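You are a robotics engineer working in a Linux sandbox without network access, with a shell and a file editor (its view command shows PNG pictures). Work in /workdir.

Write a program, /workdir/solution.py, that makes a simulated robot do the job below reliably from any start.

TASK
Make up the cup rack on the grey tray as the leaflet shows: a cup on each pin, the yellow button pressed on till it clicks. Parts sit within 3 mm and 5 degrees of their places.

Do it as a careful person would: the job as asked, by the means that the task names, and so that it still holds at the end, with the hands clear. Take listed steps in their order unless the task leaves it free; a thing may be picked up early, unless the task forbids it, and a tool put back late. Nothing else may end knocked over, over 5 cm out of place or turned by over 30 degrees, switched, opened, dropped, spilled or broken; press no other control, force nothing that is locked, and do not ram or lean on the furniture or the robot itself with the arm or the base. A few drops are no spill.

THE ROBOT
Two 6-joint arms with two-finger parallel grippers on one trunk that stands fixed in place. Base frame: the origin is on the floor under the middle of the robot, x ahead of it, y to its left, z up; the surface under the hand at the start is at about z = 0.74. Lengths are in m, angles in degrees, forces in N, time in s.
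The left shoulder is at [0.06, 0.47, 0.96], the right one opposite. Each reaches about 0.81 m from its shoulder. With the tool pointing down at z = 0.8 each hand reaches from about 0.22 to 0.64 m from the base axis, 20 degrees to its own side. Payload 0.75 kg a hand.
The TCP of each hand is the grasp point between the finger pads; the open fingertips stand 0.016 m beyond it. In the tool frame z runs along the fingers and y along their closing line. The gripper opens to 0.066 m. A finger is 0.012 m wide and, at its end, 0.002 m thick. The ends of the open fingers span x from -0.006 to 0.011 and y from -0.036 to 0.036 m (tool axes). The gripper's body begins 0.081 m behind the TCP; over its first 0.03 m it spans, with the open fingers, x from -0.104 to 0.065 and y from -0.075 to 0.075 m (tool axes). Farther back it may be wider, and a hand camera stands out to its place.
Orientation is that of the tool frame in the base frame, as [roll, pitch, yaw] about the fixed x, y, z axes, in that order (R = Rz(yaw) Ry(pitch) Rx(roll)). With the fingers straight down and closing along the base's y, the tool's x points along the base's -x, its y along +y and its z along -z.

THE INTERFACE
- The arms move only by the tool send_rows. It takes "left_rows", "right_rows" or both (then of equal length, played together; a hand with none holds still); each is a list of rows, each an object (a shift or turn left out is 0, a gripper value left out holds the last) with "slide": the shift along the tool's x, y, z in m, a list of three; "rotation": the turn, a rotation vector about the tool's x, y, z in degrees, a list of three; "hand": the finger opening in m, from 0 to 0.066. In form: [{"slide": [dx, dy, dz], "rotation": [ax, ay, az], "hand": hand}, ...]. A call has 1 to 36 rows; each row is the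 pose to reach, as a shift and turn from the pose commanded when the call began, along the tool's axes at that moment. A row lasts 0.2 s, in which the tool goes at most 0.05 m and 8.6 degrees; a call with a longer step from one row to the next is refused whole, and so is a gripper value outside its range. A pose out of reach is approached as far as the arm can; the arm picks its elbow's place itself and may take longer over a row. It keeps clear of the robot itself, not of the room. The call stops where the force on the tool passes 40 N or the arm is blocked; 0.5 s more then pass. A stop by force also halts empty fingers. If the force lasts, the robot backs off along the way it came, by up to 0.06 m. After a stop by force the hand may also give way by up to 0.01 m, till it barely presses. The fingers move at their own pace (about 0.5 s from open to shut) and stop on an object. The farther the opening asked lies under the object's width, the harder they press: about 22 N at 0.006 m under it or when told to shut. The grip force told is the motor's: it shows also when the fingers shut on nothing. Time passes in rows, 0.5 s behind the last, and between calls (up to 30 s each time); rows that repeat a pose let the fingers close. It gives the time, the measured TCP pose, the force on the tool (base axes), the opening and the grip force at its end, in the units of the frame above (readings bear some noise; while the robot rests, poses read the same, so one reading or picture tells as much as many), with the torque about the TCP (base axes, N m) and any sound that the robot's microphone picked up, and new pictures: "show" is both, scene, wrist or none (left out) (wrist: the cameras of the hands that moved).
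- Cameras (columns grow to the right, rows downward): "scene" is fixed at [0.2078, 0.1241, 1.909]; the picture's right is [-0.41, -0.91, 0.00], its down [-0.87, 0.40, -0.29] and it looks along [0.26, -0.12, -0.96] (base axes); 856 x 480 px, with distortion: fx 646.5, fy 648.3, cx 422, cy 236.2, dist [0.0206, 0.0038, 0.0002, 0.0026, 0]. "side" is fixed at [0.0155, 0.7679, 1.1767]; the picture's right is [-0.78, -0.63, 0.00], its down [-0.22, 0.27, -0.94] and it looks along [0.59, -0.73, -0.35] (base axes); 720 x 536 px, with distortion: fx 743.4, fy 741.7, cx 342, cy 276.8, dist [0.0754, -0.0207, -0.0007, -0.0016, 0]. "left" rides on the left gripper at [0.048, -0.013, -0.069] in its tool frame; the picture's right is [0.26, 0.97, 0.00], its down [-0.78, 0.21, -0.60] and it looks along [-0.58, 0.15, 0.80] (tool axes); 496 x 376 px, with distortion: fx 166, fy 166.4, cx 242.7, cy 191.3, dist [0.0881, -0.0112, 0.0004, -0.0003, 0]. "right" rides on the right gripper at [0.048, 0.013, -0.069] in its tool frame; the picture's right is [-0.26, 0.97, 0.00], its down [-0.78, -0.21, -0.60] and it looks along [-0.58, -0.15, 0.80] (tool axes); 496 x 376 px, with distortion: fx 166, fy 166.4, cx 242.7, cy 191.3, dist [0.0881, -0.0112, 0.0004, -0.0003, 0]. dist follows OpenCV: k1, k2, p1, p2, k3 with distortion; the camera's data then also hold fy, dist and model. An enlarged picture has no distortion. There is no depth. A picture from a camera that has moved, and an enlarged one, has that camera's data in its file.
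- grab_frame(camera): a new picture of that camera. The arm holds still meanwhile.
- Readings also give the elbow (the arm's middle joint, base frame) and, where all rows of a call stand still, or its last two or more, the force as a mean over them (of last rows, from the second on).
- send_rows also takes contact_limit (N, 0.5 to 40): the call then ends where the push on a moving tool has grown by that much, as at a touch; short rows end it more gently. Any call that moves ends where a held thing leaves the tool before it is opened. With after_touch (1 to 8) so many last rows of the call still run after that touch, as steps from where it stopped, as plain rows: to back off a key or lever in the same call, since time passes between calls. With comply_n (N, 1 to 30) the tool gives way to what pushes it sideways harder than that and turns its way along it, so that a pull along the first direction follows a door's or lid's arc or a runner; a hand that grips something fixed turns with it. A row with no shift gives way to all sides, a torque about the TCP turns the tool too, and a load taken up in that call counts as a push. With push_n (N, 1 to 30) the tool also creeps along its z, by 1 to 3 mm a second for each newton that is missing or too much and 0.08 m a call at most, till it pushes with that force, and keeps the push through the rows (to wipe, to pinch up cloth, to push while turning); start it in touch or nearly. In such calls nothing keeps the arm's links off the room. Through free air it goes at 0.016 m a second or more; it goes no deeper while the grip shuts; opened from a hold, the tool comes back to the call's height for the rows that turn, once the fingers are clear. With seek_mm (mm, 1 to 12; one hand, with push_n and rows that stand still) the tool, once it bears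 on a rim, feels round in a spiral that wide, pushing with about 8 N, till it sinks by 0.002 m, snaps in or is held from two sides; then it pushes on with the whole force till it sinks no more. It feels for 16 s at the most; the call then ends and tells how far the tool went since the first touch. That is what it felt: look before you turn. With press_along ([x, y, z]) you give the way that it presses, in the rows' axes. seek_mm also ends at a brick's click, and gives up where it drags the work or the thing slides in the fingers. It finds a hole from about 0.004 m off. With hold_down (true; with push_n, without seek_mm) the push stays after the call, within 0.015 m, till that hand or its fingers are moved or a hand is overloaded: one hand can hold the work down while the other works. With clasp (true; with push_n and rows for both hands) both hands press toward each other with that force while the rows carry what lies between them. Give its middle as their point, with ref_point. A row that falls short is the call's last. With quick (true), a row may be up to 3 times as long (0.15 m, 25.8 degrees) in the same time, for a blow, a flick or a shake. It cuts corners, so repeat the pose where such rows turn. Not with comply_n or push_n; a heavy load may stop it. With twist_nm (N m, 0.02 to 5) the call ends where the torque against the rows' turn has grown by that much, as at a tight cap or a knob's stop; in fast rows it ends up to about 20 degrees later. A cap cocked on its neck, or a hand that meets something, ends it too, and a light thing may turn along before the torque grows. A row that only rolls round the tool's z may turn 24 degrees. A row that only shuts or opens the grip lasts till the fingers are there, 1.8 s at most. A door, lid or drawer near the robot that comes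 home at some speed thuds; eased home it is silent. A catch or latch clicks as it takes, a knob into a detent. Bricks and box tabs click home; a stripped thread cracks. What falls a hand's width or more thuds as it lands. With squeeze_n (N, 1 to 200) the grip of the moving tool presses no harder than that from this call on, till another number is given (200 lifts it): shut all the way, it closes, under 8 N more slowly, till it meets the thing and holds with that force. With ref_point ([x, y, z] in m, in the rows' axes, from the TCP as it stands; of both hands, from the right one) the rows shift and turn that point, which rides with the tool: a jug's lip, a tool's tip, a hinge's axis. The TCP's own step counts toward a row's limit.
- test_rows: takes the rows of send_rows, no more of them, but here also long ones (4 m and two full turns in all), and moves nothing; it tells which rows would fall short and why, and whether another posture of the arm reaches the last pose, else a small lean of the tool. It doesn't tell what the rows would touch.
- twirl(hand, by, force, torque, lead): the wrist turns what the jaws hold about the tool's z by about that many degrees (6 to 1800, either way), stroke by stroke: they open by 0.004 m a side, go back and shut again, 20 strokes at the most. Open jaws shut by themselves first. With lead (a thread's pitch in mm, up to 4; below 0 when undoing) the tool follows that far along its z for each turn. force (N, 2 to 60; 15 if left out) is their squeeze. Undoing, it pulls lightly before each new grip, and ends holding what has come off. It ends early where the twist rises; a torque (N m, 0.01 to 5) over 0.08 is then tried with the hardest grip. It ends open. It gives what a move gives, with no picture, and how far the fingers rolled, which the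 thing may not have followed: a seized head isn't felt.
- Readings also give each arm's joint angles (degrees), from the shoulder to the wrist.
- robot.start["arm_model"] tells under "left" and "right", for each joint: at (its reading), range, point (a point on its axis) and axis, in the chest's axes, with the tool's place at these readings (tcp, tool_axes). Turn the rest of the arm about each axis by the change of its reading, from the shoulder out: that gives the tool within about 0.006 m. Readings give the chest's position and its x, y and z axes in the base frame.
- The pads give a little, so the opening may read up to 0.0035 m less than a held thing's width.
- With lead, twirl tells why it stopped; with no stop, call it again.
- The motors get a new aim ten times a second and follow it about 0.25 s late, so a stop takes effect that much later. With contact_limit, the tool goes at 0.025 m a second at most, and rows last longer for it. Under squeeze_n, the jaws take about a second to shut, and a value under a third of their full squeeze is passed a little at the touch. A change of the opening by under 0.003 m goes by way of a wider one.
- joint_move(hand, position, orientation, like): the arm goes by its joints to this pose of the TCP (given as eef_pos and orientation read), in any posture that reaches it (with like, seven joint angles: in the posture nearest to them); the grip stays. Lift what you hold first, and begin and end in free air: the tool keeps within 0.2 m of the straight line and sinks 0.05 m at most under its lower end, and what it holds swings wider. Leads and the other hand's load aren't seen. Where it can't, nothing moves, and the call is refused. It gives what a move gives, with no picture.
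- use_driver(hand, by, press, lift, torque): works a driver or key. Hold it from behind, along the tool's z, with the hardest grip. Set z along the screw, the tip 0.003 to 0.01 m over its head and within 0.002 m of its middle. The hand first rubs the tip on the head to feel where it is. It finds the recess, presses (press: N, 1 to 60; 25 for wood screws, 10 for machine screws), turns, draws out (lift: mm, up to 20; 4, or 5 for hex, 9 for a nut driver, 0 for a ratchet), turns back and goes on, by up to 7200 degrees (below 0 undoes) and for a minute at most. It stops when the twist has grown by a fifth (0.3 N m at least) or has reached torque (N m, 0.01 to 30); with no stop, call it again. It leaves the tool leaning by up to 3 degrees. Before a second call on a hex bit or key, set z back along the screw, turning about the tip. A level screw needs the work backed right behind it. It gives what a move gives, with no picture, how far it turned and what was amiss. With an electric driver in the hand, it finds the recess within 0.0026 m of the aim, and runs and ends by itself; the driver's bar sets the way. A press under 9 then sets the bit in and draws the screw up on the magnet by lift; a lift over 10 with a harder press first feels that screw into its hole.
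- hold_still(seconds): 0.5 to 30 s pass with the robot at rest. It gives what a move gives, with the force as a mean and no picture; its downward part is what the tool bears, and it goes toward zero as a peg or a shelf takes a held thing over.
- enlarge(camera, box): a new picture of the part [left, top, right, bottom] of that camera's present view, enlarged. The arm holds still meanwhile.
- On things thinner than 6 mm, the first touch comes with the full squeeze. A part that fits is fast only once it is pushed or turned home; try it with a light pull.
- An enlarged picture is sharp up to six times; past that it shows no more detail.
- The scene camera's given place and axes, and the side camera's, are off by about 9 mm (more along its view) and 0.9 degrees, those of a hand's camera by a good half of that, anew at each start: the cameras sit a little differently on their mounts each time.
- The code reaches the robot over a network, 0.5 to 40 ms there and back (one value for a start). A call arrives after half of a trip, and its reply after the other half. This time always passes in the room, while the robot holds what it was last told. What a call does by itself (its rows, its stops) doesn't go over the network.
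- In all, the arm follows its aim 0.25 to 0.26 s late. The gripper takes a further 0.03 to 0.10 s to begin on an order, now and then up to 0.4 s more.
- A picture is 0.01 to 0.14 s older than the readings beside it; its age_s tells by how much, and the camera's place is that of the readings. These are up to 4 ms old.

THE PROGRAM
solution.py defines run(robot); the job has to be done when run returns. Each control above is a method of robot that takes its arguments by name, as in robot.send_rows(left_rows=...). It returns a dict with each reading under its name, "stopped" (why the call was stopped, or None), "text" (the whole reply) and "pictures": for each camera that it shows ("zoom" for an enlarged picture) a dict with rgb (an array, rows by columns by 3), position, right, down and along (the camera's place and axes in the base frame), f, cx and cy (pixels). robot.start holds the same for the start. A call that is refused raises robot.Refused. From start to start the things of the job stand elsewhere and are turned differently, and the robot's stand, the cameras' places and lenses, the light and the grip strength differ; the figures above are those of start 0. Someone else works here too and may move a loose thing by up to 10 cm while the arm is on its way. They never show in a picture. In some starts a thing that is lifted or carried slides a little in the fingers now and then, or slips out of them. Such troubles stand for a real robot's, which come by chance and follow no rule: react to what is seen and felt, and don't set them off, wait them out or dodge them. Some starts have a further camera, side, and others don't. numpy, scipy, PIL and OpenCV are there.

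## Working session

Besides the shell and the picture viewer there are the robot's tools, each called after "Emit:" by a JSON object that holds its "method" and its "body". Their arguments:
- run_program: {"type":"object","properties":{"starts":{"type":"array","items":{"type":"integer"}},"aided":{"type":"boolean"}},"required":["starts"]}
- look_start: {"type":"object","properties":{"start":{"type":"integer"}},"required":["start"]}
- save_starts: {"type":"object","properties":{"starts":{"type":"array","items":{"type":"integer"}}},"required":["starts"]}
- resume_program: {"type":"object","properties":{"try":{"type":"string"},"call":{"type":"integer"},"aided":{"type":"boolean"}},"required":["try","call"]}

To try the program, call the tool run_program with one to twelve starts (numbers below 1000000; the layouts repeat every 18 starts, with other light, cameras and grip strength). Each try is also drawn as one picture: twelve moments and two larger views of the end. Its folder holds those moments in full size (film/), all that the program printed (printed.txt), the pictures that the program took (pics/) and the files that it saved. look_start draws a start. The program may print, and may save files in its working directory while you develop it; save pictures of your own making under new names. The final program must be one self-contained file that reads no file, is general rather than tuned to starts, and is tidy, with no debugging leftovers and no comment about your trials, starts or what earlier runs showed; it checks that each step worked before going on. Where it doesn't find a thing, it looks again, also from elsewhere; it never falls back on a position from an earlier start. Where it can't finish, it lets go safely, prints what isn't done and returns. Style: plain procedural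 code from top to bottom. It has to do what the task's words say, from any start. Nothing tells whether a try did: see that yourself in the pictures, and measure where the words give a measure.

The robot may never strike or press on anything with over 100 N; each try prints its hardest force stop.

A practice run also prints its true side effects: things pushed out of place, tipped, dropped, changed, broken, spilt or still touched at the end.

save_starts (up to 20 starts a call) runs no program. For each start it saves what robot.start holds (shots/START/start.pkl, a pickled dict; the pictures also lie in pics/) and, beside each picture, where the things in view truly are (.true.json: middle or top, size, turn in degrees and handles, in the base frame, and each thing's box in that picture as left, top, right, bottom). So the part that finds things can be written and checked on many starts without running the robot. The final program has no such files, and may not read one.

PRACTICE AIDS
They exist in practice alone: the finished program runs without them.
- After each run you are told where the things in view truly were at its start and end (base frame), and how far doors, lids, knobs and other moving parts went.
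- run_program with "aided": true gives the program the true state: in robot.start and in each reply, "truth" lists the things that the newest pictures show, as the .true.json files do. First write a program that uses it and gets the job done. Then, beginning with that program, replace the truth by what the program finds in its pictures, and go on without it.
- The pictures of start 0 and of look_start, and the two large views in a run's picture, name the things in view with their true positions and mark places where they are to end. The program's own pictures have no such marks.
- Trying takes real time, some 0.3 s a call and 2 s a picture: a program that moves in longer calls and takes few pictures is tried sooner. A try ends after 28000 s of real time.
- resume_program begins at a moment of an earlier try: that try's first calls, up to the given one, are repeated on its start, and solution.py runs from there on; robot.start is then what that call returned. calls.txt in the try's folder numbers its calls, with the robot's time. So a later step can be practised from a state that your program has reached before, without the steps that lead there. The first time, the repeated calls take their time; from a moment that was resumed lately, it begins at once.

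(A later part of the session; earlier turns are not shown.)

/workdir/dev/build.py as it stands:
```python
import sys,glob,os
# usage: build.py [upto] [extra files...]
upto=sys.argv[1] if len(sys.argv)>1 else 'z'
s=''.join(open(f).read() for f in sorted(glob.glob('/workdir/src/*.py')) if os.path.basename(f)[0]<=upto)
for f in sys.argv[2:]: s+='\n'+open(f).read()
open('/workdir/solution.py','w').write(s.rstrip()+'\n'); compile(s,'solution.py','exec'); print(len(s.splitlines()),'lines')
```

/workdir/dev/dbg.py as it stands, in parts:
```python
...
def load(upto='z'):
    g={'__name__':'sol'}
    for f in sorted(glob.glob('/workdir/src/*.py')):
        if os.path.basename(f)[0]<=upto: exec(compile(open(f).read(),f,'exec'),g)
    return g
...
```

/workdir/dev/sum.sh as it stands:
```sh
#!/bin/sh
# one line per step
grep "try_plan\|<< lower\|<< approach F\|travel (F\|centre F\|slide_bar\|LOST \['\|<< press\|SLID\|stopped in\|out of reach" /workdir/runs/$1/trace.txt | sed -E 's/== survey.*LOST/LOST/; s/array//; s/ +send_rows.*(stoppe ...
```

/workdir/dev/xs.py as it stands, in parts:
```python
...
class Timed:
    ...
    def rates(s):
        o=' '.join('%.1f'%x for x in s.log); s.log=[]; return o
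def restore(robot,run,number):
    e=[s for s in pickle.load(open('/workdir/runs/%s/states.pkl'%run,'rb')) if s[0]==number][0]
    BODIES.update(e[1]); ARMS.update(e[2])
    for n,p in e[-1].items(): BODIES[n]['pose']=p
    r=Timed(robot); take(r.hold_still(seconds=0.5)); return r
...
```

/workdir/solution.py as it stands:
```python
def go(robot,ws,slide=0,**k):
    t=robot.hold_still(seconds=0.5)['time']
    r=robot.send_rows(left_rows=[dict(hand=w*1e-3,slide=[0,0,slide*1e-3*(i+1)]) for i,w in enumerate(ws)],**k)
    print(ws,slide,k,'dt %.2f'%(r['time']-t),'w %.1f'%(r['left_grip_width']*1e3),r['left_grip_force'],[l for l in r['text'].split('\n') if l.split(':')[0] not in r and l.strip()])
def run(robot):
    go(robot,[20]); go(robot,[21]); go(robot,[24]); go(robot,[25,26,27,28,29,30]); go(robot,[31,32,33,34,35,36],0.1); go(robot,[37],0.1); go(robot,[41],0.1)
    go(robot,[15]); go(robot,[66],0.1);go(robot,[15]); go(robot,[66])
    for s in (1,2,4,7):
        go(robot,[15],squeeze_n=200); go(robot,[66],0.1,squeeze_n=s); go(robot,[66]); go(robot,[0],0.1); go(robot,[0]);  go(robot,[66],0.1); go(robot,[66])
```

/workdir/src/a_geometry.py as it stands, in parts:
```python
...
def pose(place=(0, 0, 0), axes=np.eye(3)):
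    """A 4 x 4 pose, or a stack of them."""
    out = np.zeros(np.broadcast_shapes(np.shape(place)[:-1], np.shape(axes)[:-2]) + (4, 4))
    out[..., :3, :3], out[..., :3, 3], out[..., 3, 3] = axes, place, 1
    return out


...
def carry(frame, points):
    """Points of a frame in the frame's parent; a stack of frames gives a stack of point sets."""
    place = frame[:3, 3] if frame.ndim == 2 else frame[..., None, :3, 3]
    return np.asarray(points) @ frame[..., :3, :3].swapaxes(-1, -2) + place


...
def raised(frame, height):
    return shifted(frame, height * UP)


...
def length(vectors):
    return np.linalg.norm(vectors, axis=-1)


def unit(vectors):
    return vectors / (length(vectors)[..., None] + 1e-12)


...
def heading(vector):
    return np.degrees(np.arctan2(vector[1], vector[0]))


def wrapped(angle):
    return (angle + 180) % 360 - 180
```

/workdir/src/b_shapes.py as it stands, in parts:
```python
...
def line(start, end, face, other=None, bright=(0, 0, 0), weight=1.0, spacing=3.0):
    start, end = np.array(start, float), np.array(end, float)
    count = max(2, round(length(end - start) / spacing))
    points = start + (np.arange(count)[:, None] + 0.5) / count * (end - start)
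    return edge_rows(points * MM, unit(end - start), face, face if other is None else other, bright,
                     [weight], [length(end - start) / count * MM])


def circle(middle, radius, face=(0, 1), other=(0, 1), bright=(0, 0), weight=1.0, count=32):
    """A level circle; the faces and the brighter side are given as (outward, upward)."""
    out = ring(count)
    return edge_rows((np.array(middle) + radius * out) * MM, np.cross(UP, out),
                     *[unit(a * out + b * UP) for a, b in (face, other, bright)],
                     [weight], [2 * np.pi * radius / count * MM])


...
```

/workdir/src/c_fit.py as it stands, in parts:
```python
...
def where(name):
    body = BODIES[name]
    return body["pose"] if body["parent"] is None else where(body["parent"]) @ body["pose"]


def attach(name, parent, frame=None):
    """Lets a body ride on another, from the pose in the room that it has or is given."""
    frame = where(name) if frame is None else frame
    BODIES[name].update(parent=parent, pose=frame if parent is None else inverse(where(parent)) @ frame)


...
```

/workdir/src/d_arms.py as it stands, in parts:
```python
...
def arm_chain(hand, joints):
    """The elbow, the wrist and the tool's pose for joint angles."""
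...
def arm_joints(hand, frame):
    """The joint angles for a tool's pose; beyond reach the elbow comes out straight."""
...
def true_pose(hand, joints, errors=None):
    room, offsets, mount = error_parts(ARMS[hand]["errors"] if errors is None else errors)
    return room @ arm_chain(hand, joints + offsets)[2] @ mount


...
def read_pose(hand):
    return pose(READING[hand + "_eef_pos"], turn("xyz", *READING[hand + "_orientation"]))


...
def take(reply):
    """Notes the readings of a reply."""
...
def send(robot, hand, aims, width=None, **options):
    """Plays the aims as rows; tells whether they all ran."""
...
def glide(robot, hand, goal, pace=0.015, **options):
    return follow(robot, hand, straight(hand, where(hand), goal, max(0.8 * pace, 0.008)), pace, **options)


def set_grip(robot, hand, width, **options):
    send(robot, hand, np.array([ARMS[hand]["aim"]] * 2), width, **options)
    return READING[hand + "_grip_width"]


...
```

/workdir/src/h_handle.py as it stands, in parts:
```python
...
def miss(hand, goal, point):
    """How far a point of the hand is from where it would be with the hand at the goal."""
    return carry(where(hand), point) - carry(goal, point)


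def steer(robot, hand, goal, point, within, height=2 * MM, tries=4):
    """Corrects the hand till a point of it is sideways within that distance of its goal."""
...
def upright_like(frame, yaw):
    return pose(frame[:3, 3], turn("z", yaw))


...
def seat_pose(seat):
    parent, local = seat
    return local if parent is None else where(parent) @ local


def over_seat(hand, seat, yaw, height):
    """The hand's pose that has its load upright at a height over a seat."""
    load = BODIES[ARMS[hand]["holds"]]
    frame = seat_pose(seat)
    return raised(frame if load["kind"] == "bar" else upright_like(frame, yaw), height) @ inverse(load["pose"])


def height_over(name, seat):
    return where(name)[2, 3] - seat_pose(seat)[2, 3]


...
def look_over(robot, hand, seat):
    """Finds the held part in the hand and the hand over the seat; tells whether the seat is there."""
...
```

```bash
cd /workdir; cat >> dev/xs.py <<'E'
def yaws(robot):
    T=sorted([t for t in robot.grab_frame(camera='scene')['truth'] if t['name']=='mandrel pin'],key=lambda t:t['centre'][1])
    return np.array([t['yaw'] for t in T]),sum(t['tilt'] for t in T)
def lean_of(hand,name,seat):
    a=seat_pose(seat)[:3,:3].T@where(name)[:3,2]; y=unit(seat_pose(seat)[:3,:3].T@where(hand)[:3,1]*(1,1,0)); return np.degrees([a@np.cross(y,UP),a@y])
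E
cat > dev/x5.py <<'E'
def test(robot):
    robot=restore(robot,'027_start109',90); h='right'; name=ARMS[h]['holds']; seat=('bar',pose((0,0.14,.001))); arm=ARMS[h]
    arm['bears']=0.6; yaw=heading(where(name)[:3,0]); P=pad('pin')[:3,3]
    G=over_seat(h,seat,yaw,0); Y=yaws(robot)[0]
    st=lambda: '%s w%.1f/%.1f'%(miss(h,G,P)*1e3,READING[h+'_grip_width']*1e3,READING[h+'_grip_force'])
    for k in range(20):
        glide(robot,h,raised(G,7*MM),0.006); set_grip(robot,h,0,squeeze_n=1+k%2); a=st()
        glide(robot,h,raised(G,-8*MM),0.002,free=False); b=st()
        look_over(robot,h,seat); l=lean_of(h,name,seat); z=height_over(name,seat)*1e3; B=BODIES[name]['pose']
        robot.rates(); set_grip(robot,h,0.0195); c=st(); set_grip(robot,h,0.033)
        y,t=yaws(robot); print(robot.n,a,'|',b,'lean',l,'z%.1f'%z,'|',c,robot.rates(),'dyaw',wrapped(y-Y).astype(int),flush=True); Y=y
        if t>6: raise Stop
        steer(robot,h,G,P,1.3*MM,1.5*MM); attach(name,h,upright_like(seat_pose(seat),yaw)); set_grip(robot,h,0,squeeze_n=200)
E
python3 dev/build.py h dev/xs.py dev/x5.py
```

```text
1503 lines
```

Emit:
{"method": "resume_program", "body": {"try": "027_start109", "call": 287, "aided": true}}

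```text
start 109: the program ran to its end; ended at 454 s after 35 calls; force stops 0; side effects: mk pin3 does not stay where it was left; mk pin2 does not stay where it was left; picture: runs/034_start109/film.png
truly, at the start (base frame, m): rack bar middle [0.628, -0.213, 0.749], turned -96.0 degrees; mandrel pin middle [0.4, -0.465, 0.824], turned -64.0 degrees; trimmed cup middle [0.573, 0.107, 0.784], turned 28.0 degrees; mandrel pin middle [0.453, -0.438, 0.824], turned -64.0 degrees; trimmed cup middle [0.299, -0.189, 0.784], turned 160.0 degrees; mandrel pin middle [0.507, -0.411, 0.824], turned -64.0 degrees; trimmed cup middle [0.289, 0.182, 0.784], turned -46.0 degrees; mandrel pin middle [0.453, -0.505, 0.824], turned -64.0 degrees; trimmed cup middle [0.463, 0.203, 0.784], turned -133.0 degrees; mandrel pin middle [0.507, -0.478, 0.824], turned -64.0 degrees; trimmed cup middle [0.656, 0.112, 0.784], turned -98.0 degrees; lot button middle [0.332, -0.333, 0.748], turned 128.0 degrees; pin block middle [0.467, -0.465, 0.755], turned -64.0 degrees; grey set-up tray middle [0.488, -0.14, 0.761], turned -90.0 degrees; core plate middle [0.443, -0.73, 0.749], turned -90.0 degrees; stripper plate middle [0.538, -0.73, 0.745], turned -90.0 degrees
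truly, at the end (base frame, m): rack bar middle [0.488, -0.14, 0.77], turned -90.0 degrees; mandrel pin middle [0.484, -0.278, 0.835], turned 101.0 degrees; trimmed cup middle [0.573, 0.107, 0.784], turned 28.0 degrees; mandrel pin middle [0.49, -0.215, 0.837], turned -64.0 degrees; trimmed cup middle [0.299, -0.189, 0.784], turned 160.0 degrees; mandrel pin middle [0.493, 0.004, 0.834], turned 56.0 degrees; trimmed cup middle [0.289, 0.182, 0.784], turned -46.0 degrees; mandrel pin middle [0.489, -0.138, 0.834], turned 7.0 degrees; trimmed cup middle [0.463, 0.203, 0.784], turned -133.0 degrees; mandrel pin middle [0.488, -0.072, 0.834], turned -101.0 degrees; trimmed cup middle [0.656, 0.112, 0.784], turned -98.0 degrees; lot button middle [0.442, -0.034, 0.766], turned 117.0 degrees; grey set-up tray middle [0.487, -0.139, 0.761], turned -90.0 degrees; leaflet middle [0.813, -0.095, 0.873], turned -87.0 degrees; brown mailer right front ear middle [0.376, 0.775, 0.741], turned to -0.0 degrees (shut 90.0, open 0.0); brown mailer front wall middle [0.375, 0.89, 0.741], turned to 0.0 degrees (shut 90.0, open 0.0)
truly, parts that move: brown mailer right front ear turns from 90 (shut) to 0 (open) degrees: -0 at the start, -0 to -0 on the way, -0 at the end; brown mailer front wall turns from 90 (shut) to 0 (open) degrees: 0 at the start, 0 to 0 on the way, 0 at the end
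10 [-1.7 -2.1  2.6] w15.8/3.1 | [ 1.4  2.5 -0. ] w15.6/3.4 lean [1.8 0.6] z-1.0 | [ 0.9  2.9 -0.5] w19.7/0.2 1.2 0.6 dyaw [ 0  0  0  0 -6]
22 [ 0.1 -1.3  7.5] w15.6/3.2 | [2.3 3.7 1.8] w15.6/3.5 lean [3.4 0.1] z-0.6 | [1.9 4.1 0.3] w19.7/0.1 1.5 0.6 dyaw [ 1  0 -1  0  0]
35 [-0.5 -1.5  4.7] w15.6/3.3 | [ 1.8  2.9 -3.1] w15.8/2.8 lean [2.4 0. ] z-0.8 | [ 2.1  3.4 -3.6] w19.7/0.0 1.9 2.3 dyaw [143  -9  57 -52  67]
JITTER
```

```bash
cd /workdir; cat dev/plot.py | head -30; cat > dev/t24.py <<'E'
import pickle,sys,numpy as np,cv2
np.set_printoptions(precision=2,suppress=True,linewidth=200)
run=sys.argv[1]; B,A,F=pickle.load(open(f'/workdir/runs/{run}/end.pkl','rb'))
im=np.full((900,1500,3),255,'u1')
for j in range(6):
    ox,oy=(j%3)*500+250,(j//3)*450+225
    cv2.line(im,(ox-240,oy),(ox+240,oy),(200,)*3); cv2.line(im,(ox,oy-220),(ox,oy+220),(200,)*3); cv2.putText(im,'j%d'%(j+1),(ox-230,oy-200),0,.6,(0,0,0))
    for k in(-1.5,-1,-.5,.5,1,1.5): cv2.line(im,(ox-240,int(oy-k*120)),(ox+240,int(oy-k*120)),(235,)*3)
    for hand,b,goal,q,aim,way,holds,free,r,bears,f in F:
        if hand!='right' or not free or not r or holds=='bar': continue
        d=(q-b[0])[j]; x=np.sign(d)*np.log10(1+abs(d)/.05)*70
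        big=np.abs(q-b[0]).max()>4
        cv2.circle(im,(int(ox+x),int(oy-(aim-q)[j]*120)),2,(0,0,255) if not big else (255,120,0),-1)
cv2.imwrite('/workdir/dev/a.png',im)
E
python3 dev/t24.py 027_start124
```

```text
import numpy as np, cv2
def plot(series,w=1500,h=130):
    out=[]
    for name,ys in series:
        im=np.full((h,w,3),255,'u1'); ys=[np.asarray(y,float) for y in ys]; lo=min(np.nanmin(y) for y in ys); hi=max(np.nanmax(y) for y in ys)+1e-9
        for y,c in zip(ys,[(0,0,255),(255,0,0),(0,140,0),(0,0,0)]):
            P=np.c_[np.linspace(10,w-10,len(y)),h-8-(y-lo)/(hi-lo)*(h-16)].astype(int); cv2.polylines(im,[P],False,c,1)
            for p in P: cv2.circle(im,tuple(map(int,p)),2,c,-1)
        cv2.putText(im,f'{name} {lo:.2f}..{hi:.2f}',(5,14),0,.5,(0,0,0)); im[-1]=128; out.append(im)
    return np.vstack(out)
```

View /workdir/dev/a.png

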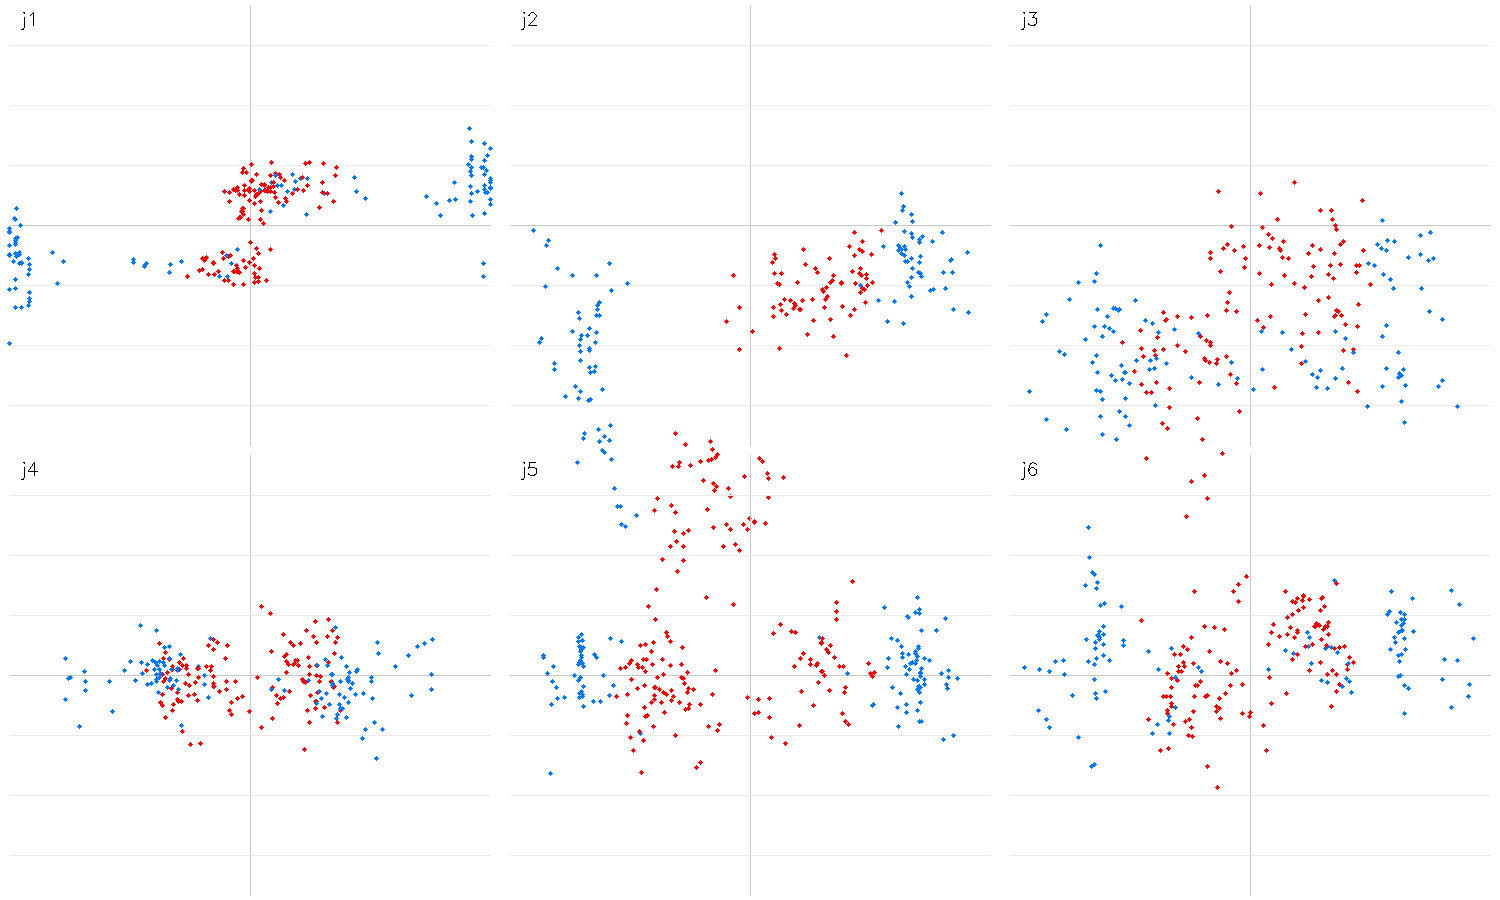

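```bash
cd /workdir; cat > dev/x5.py <<'E'
def test(robot):
    robot=restore(robot,'027_start109',90); h='right'; name=ARMS[h]['holds']; arm=ARMS[h]
    arm['bears']=0; set_grip(robot,h,0.033); glide(robot,h,where(h)@pose((0,0,-.075)),0.012); arm['holds']=None
    q0=arm['joints'].copy(); print('q0',q0); np.set_printoptions(precision=2)
    rng=np.random.default_rng(1); a0=arm_joints(h,arm['aim'])
    print('staircase all joints')
    cur=a0.copy(); step=np.array([.12,.3,.2,.15,.15,.15])
    for s in [1]*6+[-1]*10+[1]*8:
        cur=cur+s*step; send(robot,h,arm_chain(h,np.array([cur]*2))[2]); print(s,(cur-a0),'dq',arm['joints']-q0,'aim-q',cur-arm['joints'])
    for rows,n,amp in ((1,12,1.6),(2,8,1.5),(3,6,1.5)):
        print('dither',rows,n,amp); out=[]
        for k in range(7):
            t=a0+rng.normal(size=6)*.3
            A=[t+(-1)**i*a*PLAY for i,a in enumerate(np.linspace(amp,0.4,n)) for _ in range(rows)]+[t]
            send(robot,h,arm_chain(h,np.array(A))[2]); out.append((t-arm['joints'],(arm_chain(h,t)[2]-arm_chain(h,arm['joints'])[2])[:3,3]*1e3))
        print('  mean',np.mean([o[0] for o in out],0),'sd',np.std([o[0] for o in out],0),'mm sd',np.std([o[1] for o in out],0))
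E
python3 dev/build.py h dev/xs.py dev/x5.py
```

```text
1506 lines
```

Emit:
{"method": "resume_program", "body": {"try": "027_start109", "call": 287}}

```text
start 109: the program ran to its end; ended at 526 s after 48 calls; force stops 0; side effects: none; picture: runs/035_start109/film.png
truly, at the start (base frame, m): rack bar middle [0.628, -0.213, 0.749], turned -96.0 degrees; mandrel pin middle [0.4, -0.465, 0.824], turned -64.0 degrees; trimmed cup middle [0.573, 0.107, 0.784], turned 28.0 degrees; mandrel pin middle [0.453, -0.438, 0.824], turned -64.0 degrees; trimmed cup middle [0.299, -0.189, 0.784], turned 160.0 degrees; mandrel pin middle [0.507, -0.411, 0.824], turned -64.0 degrees; trimmed cup middle [0.289, 0.182, 0.784], turned -46.0 degrees; mandrel pin middle [0.453, -0.505, 0.824], turned -64.0 degrees; trimmed cup middle [0.463, 0.203, 0.784], turned -133.0 degrees; mandrel pin middle [0.507, -0.478, 0.824], turned -64.0 degrees; trimmed cup middle [0.656, 0.112, 0.784], turned -98.0 degrees; lot button middle [0.332, -0.333, 0.748], turned 128.0 degrees; pin block middle [0.467, -0.465, 0.755], turned -64.0 degrees; grey set-up tray middle [0.488, -0.14, 0.761], turned -90.0 degrees; core plate middle [0.443, -0.73, 0.749], turned -90.0 degrees; stripper plate middle [0.538, -0.73, 0.745], turned -90.0 degrees
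truly, at the end (base frame, m): rack bar middle [0.488, -0.14, 0.769], turned -90.0 degrees; mandrel pin middle [0.487, -0.279, 0.832], turned -41.0 degrees; trimmed cup middle [0.573, 0.107, 0.784], turned 28.0 degrees; mandrel pin middle [0.488, -0.21, 0.832], turned -55.0 degrees; trimmed cup middle [0.299, -0.189, 0.784], turned 160.0 degrees; mandrel pin middle [0.488, 0.0, 0.832], turned -5.0 degrees; trimmed cup middle [0.289, 0.182, 0.784], turned -46.0 degrees; mandrel pin middle [0.488, -0.14, 0.832], turned -52.0 degrees; trimmed cup middle [0.463, 0.203, 0.784], turned -133.0 degrees; mandrel pin middle [0.488, -0.07, 0.832], turned -49.0 degrees; trimmed cup middle [0.656, 0.112, 0.784], turned -98.0 degrees; lot button middle [0.442, -0.035, 0.766], turned 117.0 degrees; grey set-up tray middle [0.488, -0.14, 0.761], turned -90.0 degrees; leaflet middle [0.813, -0.095, 0.873], turned -87.0 degrees; brown mailer right front ear middle [0.376, 0.775, 0.741], turned to -0.0 degrees (shut 90.0, open 0.0); brown mailer front wall middle [0.375, 0.89, 0.741], turned to 0.0 degrees (shut 90.0, open 0.0)
truly, parts that move: brown mailer right front ear turns from 90 (shut) to 0 (open) degrees: -0 at the start, -0 to -0 on the way, -0 at the end; brown mailer front wall turns from 90 (shut) to 0 (open) degrees: 0 at the start, 0 to 0 on the way, 0 at the end
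  1.5  1.   0.75 0.75 0.75] dq [0.04 0.21 1.73 0.7  1.08 0.24] aim-q [ 0.11 -0.99 -0.94  0.03 -0.25  0.2 ]
-1 [0.48 1.2  0.8  0.6  0.6  0.6 ] dq [-0.    0.28  1.21  0.65  1.18  0.18] aim-q [ 0.03 -1.36 -0.63 -0.07 -0.5   0.1 ]
-1 [0.36 0.9  0.6  0.45 0.45 0.45] dq [0.02 0.21 1.3  0.44 0.62 0.25] aim-q [-0.11 -1.6  -0.91 -0.01 -0.09 -0.12]
-1 [0.24 0.6  0.4  0.3  0.3  0.3 ] dq [0.04 0.23 0.83 0.24 0.78 0.31] aim-q [-0.25 -1.91 -0.64  0.04 -0.4  -0.33]
-1 [0.12 0.3  0.2  0.15 0.15 0.15] dq [-0.02  0.27  0.69  0.17  0.64  0.19] aim-q [-0.31 -2.26 -0.7  -0.04 -0.41 -0.36]
-1 [0. 0. 0. 0. 0. 0.] dq [ 0.01 -0.27  0.75 -0.05  0.15 -0.04] aim-q [-0.46 -2.02 -0.96  0.03 -0.07 -0.28]
-1 [-0.12 -0.3  -0.2  -0.15 -0.15 -0.15] dq [-0.2  -0.31  0.71 -0.12  0.22 -0.38] aim-q [-0.37 -2.28 -1.12 -0.04 -0.28 -0.09]
-1 [-0.24 -0.6  -0.4  -0.3  -0.3  -0.3 ] dq [-0.34 -0.44  0.32 -0.32 -0.   -0.37] aim-q [-0.35 -2.44 -0.93 -0.   -0.22 -0.25]
-1 [-0.36 -0.9  -0.6  -0.45 -0.45 -0.45] dq [-0.48 -0.75  0.02 -0.22  0.   -0.73] aim-q [-0.33 -2.43 -0.83 -0.25 -0.37 -0.04]
-1 [-0.48 -1.2  -0.8  -0.6  -0.6  -0.6 ] dq [-0.62 -1.26 -0.04 -0.6  -0.48 -0.64] aim-q [-0.31 -2.23 -0.97 -0.02 -0.04 -0.28]
1 [-0.36 -0.9  -0.6  -0.45 -0.45 -0.45] dq [-0.63 -1.3  -0.03 -0.65 -0.36 -0.62] aim-q [-0.18 -1.89 -0.78  0.18 -0.01 -0.15]
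1 [-0.24 -0.6  -0.4  -0.3  -0.3  -0.3 ] dq [-0.62 -1.25  0.13 -0.27 -0.52 -0.6 ] aim-q [-0.08 -1.64 -0.74 -0.05  0.3  -0.02]
1 [-0.12 -0.3  -0.2  -0.15 -0.15 -0.15] dq [-0.61 -1.36  0.28 -0.32 -0.25 -0.58] aim-q [ 0.04 -1.22 -0.69  0.15  0.18  0.12]
1 [0. 0. 0. 0. 0. 0.] dq [-0.6  -1.32  0.23 -0.35  0.19 -0.46] aim-q [ 0.15 -0.97 -0.44  0.33 -0.11  0.14]
1 [0.12 0.3  0.2  0.15 0.15 0.15] dq [-0.6  -1.13  0.7   0.24  0.45 -0.39] aim-q [ 0.27 -0.85 -0.71 -0.11 -0.22  0.23]
1 [0.24 0.6  0.4  0.3  0.3  0.3 ] dq [-0.58 -0.84  0.71  0.25  0.48 -0.23] aim-q [ 0.37 -0.84 -0.52  0.03 -0.1   0.21]
1 [0.36 0.9  0.6  0.45 0.45 0.45] dq [-0.37 -0.64  0.89  0.3   0.65  0.09] aim-q [ 0.28 -0.74 -0.5   0.13 -0.12  0.04]
1 [0.48 1.2  0.8  0.6  0.6  0.6 ] dq [-0.21 -0.37  1.15  0.31  0.76  0.46] aim-q [ 0.24 -0.71 -0.56  0.27 -0.08 -0.18]
dither 1 12 1.6
  mean [-0.14 -1.51 -0.89  0.09  0.22 -0.09] sd [0.12 0.11 0.22 0.1  0.2  0.17] mm sd [0.86 1.12 1.83]
dither 2 8 1.5
  mean [-0.08 -1.24 -0.9  -0.01  0.31 -0.03] sd [0.05 0.11 0.28 0.14 0.18 0.18] mm sd [0.48 0.46 2.53]
dither 3 6 1.5
  mean [-0.1  -1.48 -0.76 -0.03  0.04 -0.05] sd [0.1  0.23 0.28 0.16 0.14 0.21] mm sd [1.02 0.76 2.25]
```

```bash
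cd /workdir; cat > dev/x5.py <<'E'
def test(robot):
    robot=restore(robot,'027_start109',90); h='right'; name=ARMS[h]['holds']; arm=ARMS[h]
    arm['bears']=0; set_grip(robot,h,0.033); glide(robot,h,where(h)@pose((0,0,-.075)),0.012); arm['holds']=None
    q0=arm['joints'].copy(); p0=read_pose(h)[:3,3]; np.set_printoptions(precision=2)
    def show(l): print(l,((read_pose(h)[:3,3]-p0)*1e3).round(1),arm['joints']-q0,np.delete(READING[h+'_joint angles'],2)-q0,READING[h+'_orientation'])
    for k in range(3): take(robot.hold_still(seconds=0.5)); show('hold')
    for k in range(4): send(robot,h,np.array([arm['aim']]*2)); show('null')
    for k in range(6): send(robot,h,np.array([raised(arm['aim'],1e-4*(-1)**k)]*2)); show('tiny')
    for k in range(8):
        send(robot,h,np.array([raised(arm['aim'],-1e-3)]*2)); show('down')
        if k%2: take(robot.hold_still(seconds=1)); show('hold')
E
python3 dev/build.py h dev/xs.py dev/x5.py
```

```text
1501 lines
```

Emit:
{"method": "resume_program", "body": {"try": "027_start109", "call": 287}}

```text
start 109: the program ran to its end; ended at 449 s after 28 calls; force stops 0; side effects: none; picture: runs/036_start109/film.png
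truly, at the start (base frame, m): rack bar middle [0.628, -0.213, 0.749], turned -96.0 degrees; mandrel pin middle [0.4, -0.465, 0.824], turned -64.0 degrees; trimmed cup middle [0.573, 0.107, 0.784], turned 28.0 degrees; mandrel pin middle [0.453, -0.438, 0.824], turned -64.0 degrees; trimmed cup middle [0.299, -0.189, 0.784], turned 160.0 degrees; mandrel pin middle [0.507, -0.411, 0.824], turned -64.0 degrees; trimmed cup middle [0.289, 0.182, 0.784], turned -46.0 degrees; mandrel pin middle [0.453, -0.505, 0.824], turned -64.0 degrees; trimmed cup middle [0.463, 0.203, 0.784], turned -133.0 degrees; mandrel pin middle [0.507, -0.478, 0.824], turned -64.0 degrees; trimmed cup middle [0.656, 0.112, 0.784], turned -98.0 degrees; lot button middle [0.332, -0.333, 0.748], turned 128.0 degrees; pin block middle [0.467, -0.465, 0.755], turned -64.0 degrees; grey set-up tray middle [0.488, -0.14, 0.761], turned -90.0 degrees; core plate middle [0.443, -0.73, 0.749], turned -90.0 degrees; stripper plate middle [0.538, -0.73, 0.745], turned -90.0 degrees
truly, at the end (base frame, m): rack bar middle [0.488, -0.14, 0.769], turned -90.0 degrees; mandrel pin middle [0.487, -0.279, 0.832], turned -41.0 degrees; trimmed cup middle [0.573, 0.107, 0.784], turned 28.0 degrees; mandrel pin middle [0.488, -0.21, 0.832], turned -55.0 degrees; trimmed cup middle [0.299, -0.189, 0.784], turned 160.0 degrees; mandrel pin middle [0.488, 0.0, 0.832], turned -5.0 degrees; trimmed cup middle [0.289, 0.182, 0.784], turned -46.0 degrees; mandrel pin middle [0.488, -0.14, 0.832], turned -52.0 degrees; trimmed cup middle [0.463, 0.203, 0.784], turned -133.0 degrees; mandrel pin middle [0.488, -0.07, 0.832], turned -49.0 degrees; trimmed cup middle [0.656, 0.112, 0.784], turned -98.0 degrees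; lot button middle [0.442, -0.035, 0.766], turned 117.0 degrees; grey set-up tray middle [0.488, -0.14, 0.761], turned -90.0 degrees; leaflet middle [0.813, -0.095, 0.873], turned -87.0 degrees; brown mailer right front ear middle [0.376, 0.775, 0.741], turned to -0.0 degrees (shut 90.0, open 0.0); brown mailer front wall middle [0.375, 0.89, 0.741], turned to 0.0 degrees (shut 90.0, open 0.0)
truly, parts that move: brown mailer right front ear turns from 90 (shut) to 0 (open) degrees: -0 at the start, -0 to -0 on the way, -0 at the end; brown mailer front wall turns from 90 (shut) to 0 (open) degrees: 0 at the start, 0 to 0 on the way, 0 at the end
] [-0.08 -0.17  0.17  0.08  0.15 -0.1 ] [-0.1  -0.06 -0.04 -0.01  0.27 -0.09] [178.0, 20.3, -113.4]
null [-0.2 -1.1  0.8] [-0.09 -0.15  0.1   0.08  0.2  -0.1 ] [-0.1  -0.06 -0.04 -0.01  0.27 -0.09] [178.0, 20.3, -113.4]
null [-0.2 -1.3  1.1] [-0.07 -0.24  0.2  -0.03  0.14 -0.05] [-0.1  -0.06 -0.04 -0.01  0.27 -0.09] [178.1, 20.3, -113.4]
tiny [-0.1 -1.4  1.3] [-0.09 -0.24  0.16 -0.02  0.18 -0.06] [-0.1  -0.06 -0.04 -0.01  0.27 -0.09] [178.1, 20.3, -113.4]
tiny [-0.1 -1.6  0.8] [-0.1  -0.27  0.31 -0.01  0.06 -0.1 ] [-0.1  -0.16  0.06 -0.01  0.17 -0.09] [178.1, 20.3, -113.4]
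tiny [-0.1 -1.7  0.8] [-0.1  -0.31  0.38 -0.04  0.02  0.01] [-0.1  -0.16  0.16 -0.01  0.17 -0.09] [178.1, 20.3, -113.5]
tiny [ 0.4 -2.1  0.9] [-0.16 -0.28  0.32 -0.02  0.07 -0.05] [-0.2  -0.16  0.16 -0.01  0.27 -0.09] [178.1, 20.3, -113.5]
tiny [ 0.5 -2.2  1.1] [-0.18 -0.29  0.29 -0.02  0.1  -0.06] [-0.2  -0.16  0.16 -0.01  0.27 -0.09] [178.1, 20.3, -113.5]
tiny [ 0.5 -2.3  1.2] [-0.19 -0.31  0.31 -0.02  0.11 -0.07] [-0.2  -0.16  0.16 -0.01  0.17 -0.09] [178.1, 20.3, -113.5]
down [ 0.5 -2.3  1.3] [-0.19 -0.31  0.29 -0.02  0.12 -0.07] [-0.2  -0.26  0.16 -0.01  0.27 -0.09] [178.1, 20.3, -113.5]
down [ 0.7 -2.4  0.6] [-0.22 -0.36  0.54  0.05 -0.15 -0.16] [-0.2  -0.26  0.36 -0.01 -0.03 -0.09] [178.1, 20.4, -113.5]
hold [ 0.7 -2.5  0.7] [-0.23 -0.38  0.56  0.05 -0.15 -0.17] [-0.2  -0.26  0.36 -0.01 -0.03 -0.09] [178.1, 20.4, -113.5]
down [ 1.  -2.4  0.5] [-0.21 -0.43  0.72 -0.03 -0.41 -0.05] [-0.2  -0.26  0.56 -0.01 -0.33 -0.09] [178.2, 20.5, -113.6]
down [ 0.5 -3.  -1.9] [-0.24 -0.48  1.24  0.07 -0.74 -0.19] [-0.2  -0.36  0.96 -0.01 -0.63 -0.09] [178.1, 20.4, -113.6]
hold [ 0.5 -3.1 -1.9] [-0.25 -0.5   1.28  0.07 -0.75 -0.2 ] [-0.2  -0.36  1.06 -0.01 -0.63 -0.09] [178.1, 20.4, -113.6]
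down [ 0.5 -3.2 -1.8] [-0.22 -0.56  1.37 -0.03 -0.83 -0.14] [-0.2  -0.36  1.06 -0.01 -0.63 -0.19] [178.2, 20.4, -113.6]
down [ 0.8 -3.  -1.7] [-0.24 -0.55  1.34  0.02 -0.91 -0.18] [-0.2  -0.36  1.16 -0.01 -0.83 -0.19] [178.2, 20.5, -113.6]
hold [ 0.8 -3.1 -1.7] [-0.25 -0.57  1.38  0.02 -0.92 -0.2 ] [-0.2  -0.46  1.16 -0.01 -0.83 -0.19] [178.2, 20.5, -113.6]
down [ 1.  -3.  -1.7] [-0.25 -0.61  1.48  0.01 -1.09 -0.3 ] [-0.2  -0.46  1.16 -0.01 -0.93 -0.29] [178.3, 20.6, -113.5]
down [ 0.8 -3.1 -3.8] [-0.23 -0.54  1.73 -0.02 -1.33 -0.32] [-0.2  -0.46  1.66 -0.01 -1.33 -0.39] [178.3, 20.5, -113.5]
hold [ 0.8 -3.3 -4. ] [-0.25 -0.58  1.83 -0.01 -1.39 -0.34] [-0.3  -0.46  1.66 -0.01 -1.33 -0.39] [178.3, 20.5, -113.5]
```

```bash
cd /workdir; cat > dev/trim.py <<'E'
def trim(robot, hand, point, target, within, tries=10):
    arm, pair = ARMS[hand], [0, 4]; log=[]
    for _ in range(tries):
        places = carry(true_pose(hand, arm["joints"] + 0.01 * np.eye(7, 6)[pair + [6]]), [point])[:, 0, :2]
        log.append('%.1f'%(length(target[:2] - places[2])*1e3))
        if length(target[:2] - places[2]) < within:
            break
        step = np.zeros(6)
        step[pair] = 0.01 * np.linalg.solve((places[:2] - places[2]).T, target[:2] - places[2])
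        step *= np.abs(step) * (1, 0, 0, 0, 0.35, 0) > 0.025
        way = np.where(step == 0, arm["way"], np.sign(step))
        aim = arm_joints(hand, arm["aim"]) + 0.8 * step + (way - arm["way"]) * (0.22, 0, 0, 0, 0.06, 0)
        arm["way"] = way
        send(robot, hand, arm_chain(hand, np.array([aim] * 2))[2])
    return ' '.join(log)
E
cat > dev/x5.py <<'E'
def test(robot):
    robot=restore(robot,'027_start109',90); h='right'; name=ARMS[h]['holds']; seat=('bar',pose((0,0.14,.001))); arm=ARMS[h]
    yaw=heading(where(name)[:3,0]); P=pad('pin')[:3,3]
    G=over_seat(h,seat,yaw,0); Y=yaws(robot)[0]
    st=lambda: '%s'%(miss(h,G,P)*1e3)
    for k in range(24):
        arm['bears']=0.6; glide(robot,h,raised(G,7*MM),0.006); arm['bears']=-1
        glide(robot,h,raised(G,-3*MM),0.003,free=False); look_over(robot,h,seat); l0=lean_of(h,name,seat)
        pt=carry(BODIES[name]['pose'],(0,0,.088)); log=trim(robot,h,pt,carry(where(name),(0,0,.017))*.5+seat_pose(seat)[:3,3]*.5,0.45*MM)
        look_over(robot,h,seat); l=lean_of(h,name,seat); z=height_over(name,seat)*1e3; b=where(h)[:3,3]
        set_grip(robot,h,0,squeeze_n=1); robot.rates(); set_grip(robot,h,0.0195); c=(where(h)[:3,3]-b)*1e3; set_grip(robot,h,0.033)
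        y,t=yaws(robot); print(robot.n,l0,log,'lean',l,'z%.1f'%z,'|',c,robot.rates(),'dyaw',wrapped(y-Y).astype(int),flush=True); Y=y
        if t>6: raise Stop
        arm['bears']=0; steer(robot,h,G,P,1.3*MM,1.5*MM); attach(name,h,upright_like(seat_pose(seat),yaw)); set_grip(robot,h,0,squeeze_n=200)
E
python3 dev/build.py h dev/xs.py dev/trim.py dev/x5.py
```

```text
1520 lines
```

Emit:
{"method": "resume_program", "body": {"try": "027_start109", "call": 287, "aided": true}}

```text
start 109: the program ran to its end; ended at 767 s after 398 calls; force stops 0; side effects: mk pin2 is still touched; picture: runs/037_start109/film.png
truly, at the start (base frame, m): rack bar middle [0.628, -0.213, 0.749], turned -96.0 degrees; mandrel pin middle [0.4, -0.465, 0.824], turned -64.0 degrees; trimmed cup middle [0.573, 0.107, 0.784], turned 28.0 degrees; mandrel pin middle [0.453, -0.438, 0.824], turned -64.0 degrees; trimmed cup middle [0.299, -0.189, 0.784], turned 160.0 degrees; mandrel pin middle [0.507, -0.411, 0.824], turned -64.0 degrees; trimmed cup middle [0.289, 0.182, 0.784], turned -46.0 degrees; mandrel pin middle [0.453, -0.505, 0.824], turned -64.0 degrees; trimmed cup middle [0.463, 0.203, 0.784], turned -133.0 degrees; mandrel pin middle [0.507, -0.478, 0.824], turned -64.0 degrees; trimmed cup middle [0.656, 0.112, 0.784], turned -98.0 degrees; lot button middle [0.332, -0.333, 0.748], turned 128.0 degrees; pin block middle [0.467, -0.465, 0.755], turned -64.0 degrees; grey set-up tray middle [0.488, -0.14, 0.761], turned -90.0 degrees; core plate middle [0.443, -0.73, 0.749], turned -90.0 degrees; stripper plate middle [0.538, -0.73, 0.745], turned -90.0 degrees
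truly, at the end (base frame, m): rack bar middle [0.488, -0.139, 0.769], turned -90.0 degrees; mandrel pin middle [0.488, -0.279, 0.832], turned -41.0 degrees; trimmed cup middle [0.573, 0.107, 0.784], turned 28.0 degrees; mandrel pin middle [0.488, -0.21, 0.832], turned -55.0 degrees; trimmed cup middle [0.299, -0.189, 0.784], turned 160.0 degrees; mandrel pin middle [0.488, 0.001, 0.833], turned -11.0 degrees; trimmed cup middle [0.289, 0.182, 0.784], turned -46.0 degrees; mandrel pin middle [0.488, -0.14, 0.832], turned -52.0 degrees; trimmed cup middle [0.463, 0.203, 0.784], turned -133.0 degrees; mandrel pin middle [0.488, -0.07, 0.832], turned -49.0 degrees; trimmed cup middle [0.656, 0.112, 0.784], turned -98.0 degrees; lot button middle [0.442, -0.035, 0.766], turned 117.0 degrees; grey set-up tray middle [0.488, -0.14, 0.761], turned -90.0 degrees; leaflet middle [0.813, -0.095, 0.873], turned -87.0 degrees; brown mailer right front ear middle [0.376, 0.775, 0.741], turned to -0.0 degrees (shut 90.0, open 0.0); brown mailer front wall middle [0.375, 0.89, 0.741], turned to 0.0 degrees (shut 90.0, open 0.0)
truly, parts that move: brown mailer right front ear turns from 90 (shut) to 0 (open) degrees: -0 at the start, -0 to -0 on the way, -0 at the end; brown mailer front wall turns from 90 (shut) to 0 (open) degrees: 0 at the start, 0 to 0 on the way, 0 at the end
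19 [-0.8  0.5] 0.9 0.6 1.1 0.9 0.9 1.3 1.5 0.4 lean [-0.5  0.3] z-1.2 | [0.3 0.3 0.4] 1.4 0.7 dyaw [ 0  0  0  0 -5]
30 [-0.3  0.1] 0.4 lean [-0.2  0.1] z-1.4 | [ 0.2  0.5 -0.4] 1.2 0.7 dyaw [0 0 0 0 0]
41 [-0.4  0.1] 0.4 lean [-0.4  0. ] z-1.3 | [ 0.5  0.7 -0.4] 0.9 0.6 dyaw [ 0  0  0  0 -2]
55 [ 0. -0.] 0.2 lean [ 0. -0.] z-1.5 | [-0.3 -0.3 -0.4] 1.0 0.6 dyaw [0 0 0 0 1]
67 [-0.7  0.2] 1.1 0.4 lean [-0.4  0.1] z-1.4 | [0.4 0.9 0.3] 1.1 0.6 dyaw [ 0  0  0  0 -1]
83 [ 1.2 -0.1] 1.7 1.7 0.7 0.7 0.4 lean [0.1 0.1] z-1.6 | [-1.8 -2.9 -1.9] 1.2 0.5 dyaw [0 0 0 0 0]
98 [-0.2  0.1] 0.3 lean [-0.1  0.1] z-1.4 | [ 0.1  0.2 -1.5] 0.9 0.6 dyaw [0 0 0 0 0]
119 [0.  0.3] 0.5 0.5 0.5 0.8 0.8 0.8 0.5 1.0 0.9 0.7 lean [-0.4 -0. ] z-1.4 | [ 1.4 -0.8 -3.3] 0.7 0.5 dyaw [0 0 0 0 0]
132 [0.1 0.1] 0.4 lean [0.1 0.1] z-1.4 | [ 0.4  0.  -0.4] 0.9 0.5 dyaw [0 0 0 0 0]
143 [0.2 0.3] 0.4 lean [0.2 0.3] z-1.5 | [-1.2 -0.4 -3.3] 1.1 0.6 dyaw [0 0 0 0 1]
167 [1.1 0.1] 1.7 2.0 1.3 0.6 2.4 2.0 1.2 1.2 0.5 0.3 lean [0.6 0.1] z-1.4 | [-0.5 -0.9 -0.7] 0.9 0.6 dyaw [0 0 0 0 0]
183 [0.7 0.3] 1.3 1.7 1.5 0.9 0.8 0.2 lean [ 0.1 -0. ] z-1.5 | [-0.7 -1.7 -1.2] 1.1 0.5 dyaw [0 0 0 0 0]
199 [-0.7  0.6] 0.9 0.8 1.0 0.4 lean [0.2 0.1] z-1.4 | [-0.2 -0.5 -0.5] 0.9 0.6 dyaw [0 0 0 0 0]
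214 [1.8 0.3] 2.5 2.9 0.7 0.2 lean [-0.1  0.2] z-1.5 | [-1.1 -2.2 -2. ] 1.4 1.1 dyaw [0 0 0 0 0]
234 [2.  0.1] 2.9 3.1 1.5 0.9 0.5 0.4 lean [-0.1  0.1] z-1.5 | [-1.5 -2.5 -2.9] 1.9 0.9 dyaw [0 0 0 0 0]
257 [0.8 0.8] 1.5 1.9 1.9 1.2 0.6 0.5 0.7 0.6 0.6 0.6 lean [-0.2 -0.2] z-1.5 | [-0.1 -0.6 -2.2] 1.4 0.8 dyaw [0 0 0 0 0]
278 [ 0.2 -0.3] 0.5 0.5 0.5 0.5 0.5 0.5 0.4 lean [-0.  -0.2] z-1.5 | [-1.3 -1.  -2.8] 1.6 1.1 dyaw [0 0 0 0 0]
290 [-2.3  0.4] 2.8 0.2 lean [-0.4  0.2] z-1.4 | [ 0.5  1.5 -0.5] 1.3 1.0 dyaw [0 0 0 0 0]
308 [0.5 0.4] 1.1 2.4 1.8 0.9 0.9 0.9 0.2 lean [ 0.4 -0.1] z-1.5 | [-0.4 -0.  -1. ] 1.2 0.7 dyaw [0 0 0 0 0]
328 [0.2 0.1] 0.5 1.5 1.5 1.2 0.8 1.0 0.5 0.5 0.5 0.3 lean [-0.4  0.2] z-1.5 | [ 0.8 -0.9 -1.5] 1.0 0.8 dyaw [ 0  0  0  0 -1]
344 [-0.3  0.8] 0.6 0.7 0.7 0.5 0.4 lean [ 0. -0.] z-1.5 | [-0.4 -0.2 -1.3] 1.3 0.8 dyaw [0 0 0 0 0]
357 [0.9 0.1] 1.3 1.3 0.4 lean [ 0.2 -0. ] z-1.4 | [ 0.  -0.5 -1. ] 1.3 0.8 dyaw [0 0 0 0 0]
377 [1.5 0.1] 2.2 0.9 0.9 0.8 0.7 0.1 lean [ 0.1 -0.1] z-1.5 | [-1.5 -2.8 -1.6] 1.7 0.8 dyaw [0 0 0 0 1]
393 [-0.8  0.3] 0.8 0.2 lean [-0.4  0.3] z-1.4 | [-0.1  0.1 -0.4] 1.0 0.6 dyaw [0 0 0 0 0]
```

```bash
cd /workdir; for s in 123 125 126; do echo "== $s"; sh dev/sum.sh 027_start$s 230 | grep -v "inf |" | grep "False\|SLID\|LOST" | cut -c1-230 | head -8; done; for s in 109 110 115 118 120; do echo "== $s"; sh dev/sum.sh 027_start$s 230 | grep "False\|SLID\|LOST" | head -5; done
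```

```text
== 123
[56 c172 0.6 right pin 4 h88 l20 seat bar [0. 0. 1.] | SLID pin 4 True [-0.8 1.1 -4.4 0.7 1.3] | lower (True, ([-0.1, -0. , -1. , -0.1, 0.5])) | (True, 'pin 4') | 
[67 c205 1.0 right pin 2 h88 l27 seat bar [ 0. 140. 1.] | SLID pin 2 True [-0.8 0.4 -3.4 0. 0.7] | lower (True, ([ 0.6, 0.3, -1. , 0.5, -0.3])) | (True, 'pin 2') | 
[97 c307 0.1 right cup 2 h56 l20 seat pin 5 [ 0. 0. 58.] | SLID cup 2 True [ 0.1 0.6 -9.8 0.8 -0.3] | lower (True, ([-0.4, 1.5, -1.3, -0.3, 0.5])) | (True, 'cup 2') | 
[152 c506 2.6 left cup 3 h76 l33 seat pin 1 [ 0. 0. 58.] | [155 c520 996s]stopped in row 9 (left hand): the held thing left the to | travel (False, 'left') | (False, 'cup 3') | LOST ['cup 3'] | 
== 125
[33 c78 6.8 right button h10 l20 seat None [350. -40. 740.] | lower (False, ([ 1.6, 4.7, 13.1, 0.4, -1. ])) | lower (False, ([ 6.3, 1.9, 13.9, -0.1, -1.1])) | (False, 'button') | 
[92 c207 8.0 right button h10 l12 seat None [350. -40. 740.] | approach False | (False, 'button') | 
[94 c214 9.6 right button h10 l27 seat None [390. 0. 740.] | approach False | (False, 'button') | 
[97 c222 11.6 right button h10 l33 seat None [390. 0. 740.] | approach False | (False, 'button') | 
[122 c303 1.4 left pin 3 h88 l33 seat bar [ 0. 140. 1.] | SLID pin 3 True [-0.2 0.8 -2.5 0.4 0.1] | lower (True, ([ 0.3, -0.9, -0.7, 0.6, 0.4])) | (True, 'pin 3') | 
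[156 c385 6.6 right pin 5 h88 l33 seat bar [ 0. -140. 1.] | SLID pin 5 True [-0.5 0.1 -3.1 0. 0.5] | lower (True, ([ 0.3, 0.2, -0.9, -0.1, -0.1])) | (True, 'pin 5') | 
[167 c420 0.8 left pin 5 h88 l27 seat bar [0. 0. 1.] | SLID pin 5 True [ 2.1 -2.3 -11.2 -0.6 -0.5] | lower (True, ([ 0.6, 0.3, -0.9, 0. , -0.7])) | (True, 'pin 5') | 
[222 c586 0.8 left cup 1 h56 l20 seat pin 2 [ 0. 0. 58.] | [225 c600 1127s]stopped in row 11 (left hand): the held thing left the to | travel (False, 'left') | (False, 'cup 1') | LOST ['cup 1'] | 
== 126
[123 c415 0.3 left cup 5 h56 l20 seat pin 3 [ 0. 0. 58.] | SLID cup 5 True [ 0.4 0. -6.5 -0.2 -0.8] | lower (True, ([ 0.9, 0.1, -1.2, 0. , 0.1])) | (True, 'cup 5') | 
[145 c491 0.1 right cup 3 h56 l20 seat pin 5 [ 0. 0. 58.] | [148 c503 930s]stopped in row 7 (right hand): the held thing left the t | travel (False, 'right') | (False, 'cup 3') | LOST ['cup 3'] | 
[155 c537 5.5 left cup 2 h56 l20 seat None [350. -40. 740.] | approach False | (False, 'cup 2') | LOST ['cup 3'] | 
[163 c572 5.6 left cup 1 h56 l20 seat None [350. -40. 740.] | lower (True, ([ 0.6, -2. , -0.6, 0.1, 0.1])) | (True, 'cup 1') | LOST ['cup 3'] | 
[180 c634 0.1 right cup 1 h56 l20 seat pin 5 [ 0. 0. 58.] | lower (True, ([-0.2, 1.6, -0.9, -0.9, 0.8])) | (True, 'cup 1') | LOST ['cup 3'] | 
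[197 c696 1.0 left cup 4 h56 l12 seat pin 4 [ 0. 0. 58.] | SLID cup 4 True [-0. 0.1 -4.5 -0. -0.4] | lower (True, ([-1.1, 0. , -1. , -0.2, -0. ])) | (True, 'cup 4') | LOST ['cup 3'] | 
[214 c761 3.3 left cup 2 h56 l33 seat pin 2 [ 0. 0. 58.] | lower (True, ([ 0.6, -0.5, -0.3, -0.1, 0.1])) | (True, 'cup 2') | LOST ['cup 3'] | 
== 109
== 110
== 115
LOST ['cup 5'] | 
[108 c357 5.7 left cup 4 h56 l20 seat None [390. 0. 740.] | SLID cup 4 True [-0.1 0.3 -6. 0.1 -0.1] | lower (True, ([-0.8, -2.4, -0.6, -0.3, -0.1])) | (True, 'cup 4') | 
[141 c462 0.3 left cup 5 h56 l20 seat pin 2 [ 0. 0. 58.] | SLID cup 5 True [ 0.5 0. -4.7 -0. -0.6] | lower (True, ([ 2.5, 0.4, -1.1, 0.2, 0.5])) | (True, 'cup 5') | 
== 118
[32 c104 0.4 right pin 5 h88 l20 seat bar [ 0. -140. 1.] | SLID pin 5 True [ 0.6 2.5 -12.6 1.5 -1.3] | lower (True, ([ 0.8, 0.1, -1.4, -0.2, -1. ])) | (True, 'pin 5') | 
[55 c178 1.5 right pin 4 h88 l33 seat bar [ 0. 140. 1.] | SLID pin 4 True [ -0.3 -0.3 -37.8 0.3 0.4] | lower (True, ([-0.4, -0.2, -0.8, 0. , -0.4])) | (True, 'pin 4') | 
[116 c375 0.6 right cup 1 h56 l20 seat pin 3 [ 0. 0. 58.] | SLID cup 1 True [-0.4 0.1 -3.1 0.3 0. ] | lower (True, ([ 0.2, 0.8, -1.1, 0.2, 0.2])) | (True, 'cup 1') | 
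[138 c446 4.8 left cup 2 h76 l44 seat pin 2 [ 0. 0. 58.] | centre False | centre False | lower (False, ([ 0.3, 5. , 139.9, 0.9, -0.5])) | lower (True, ([ 1.7, -0.5, 0.4, -0. , -0.3])) | (False, 'cup 2') | 
[151 c492 5.1 left cup 3 h76 l44 seat pin 2 [ 0. 0. 58.] | centre False | centre False | lower (False, ([ -1.5, -0.3, 139.1, -0.1, -0.1])) | lower (True, ([ 0.7, -1.3, 0.4, -0.3, 0. ])) | (False, 'cup 3') | 
== 120
[44 c123 2.0 left button h10 l12 seat tray [-46.2 105. 18. ] | SLID button False [-0. 0. 0. -0. -0.] | lower (True, ([ 1.1, -0.7, 1.1, -0.2, -0.1])) | press (True, ['snap']) | (True, 'button') | 
[115 c376 0.5 right pin 1 h88 l20 seat bar [0. 0. 1.] | SLID pin 1 True [ 0. 0.2 -4. -0.1 0.1] | lower (True, ([-0.3, 0.2, -1.2, -0.2, 0.4])) | (True, 'pin 1') | 
```

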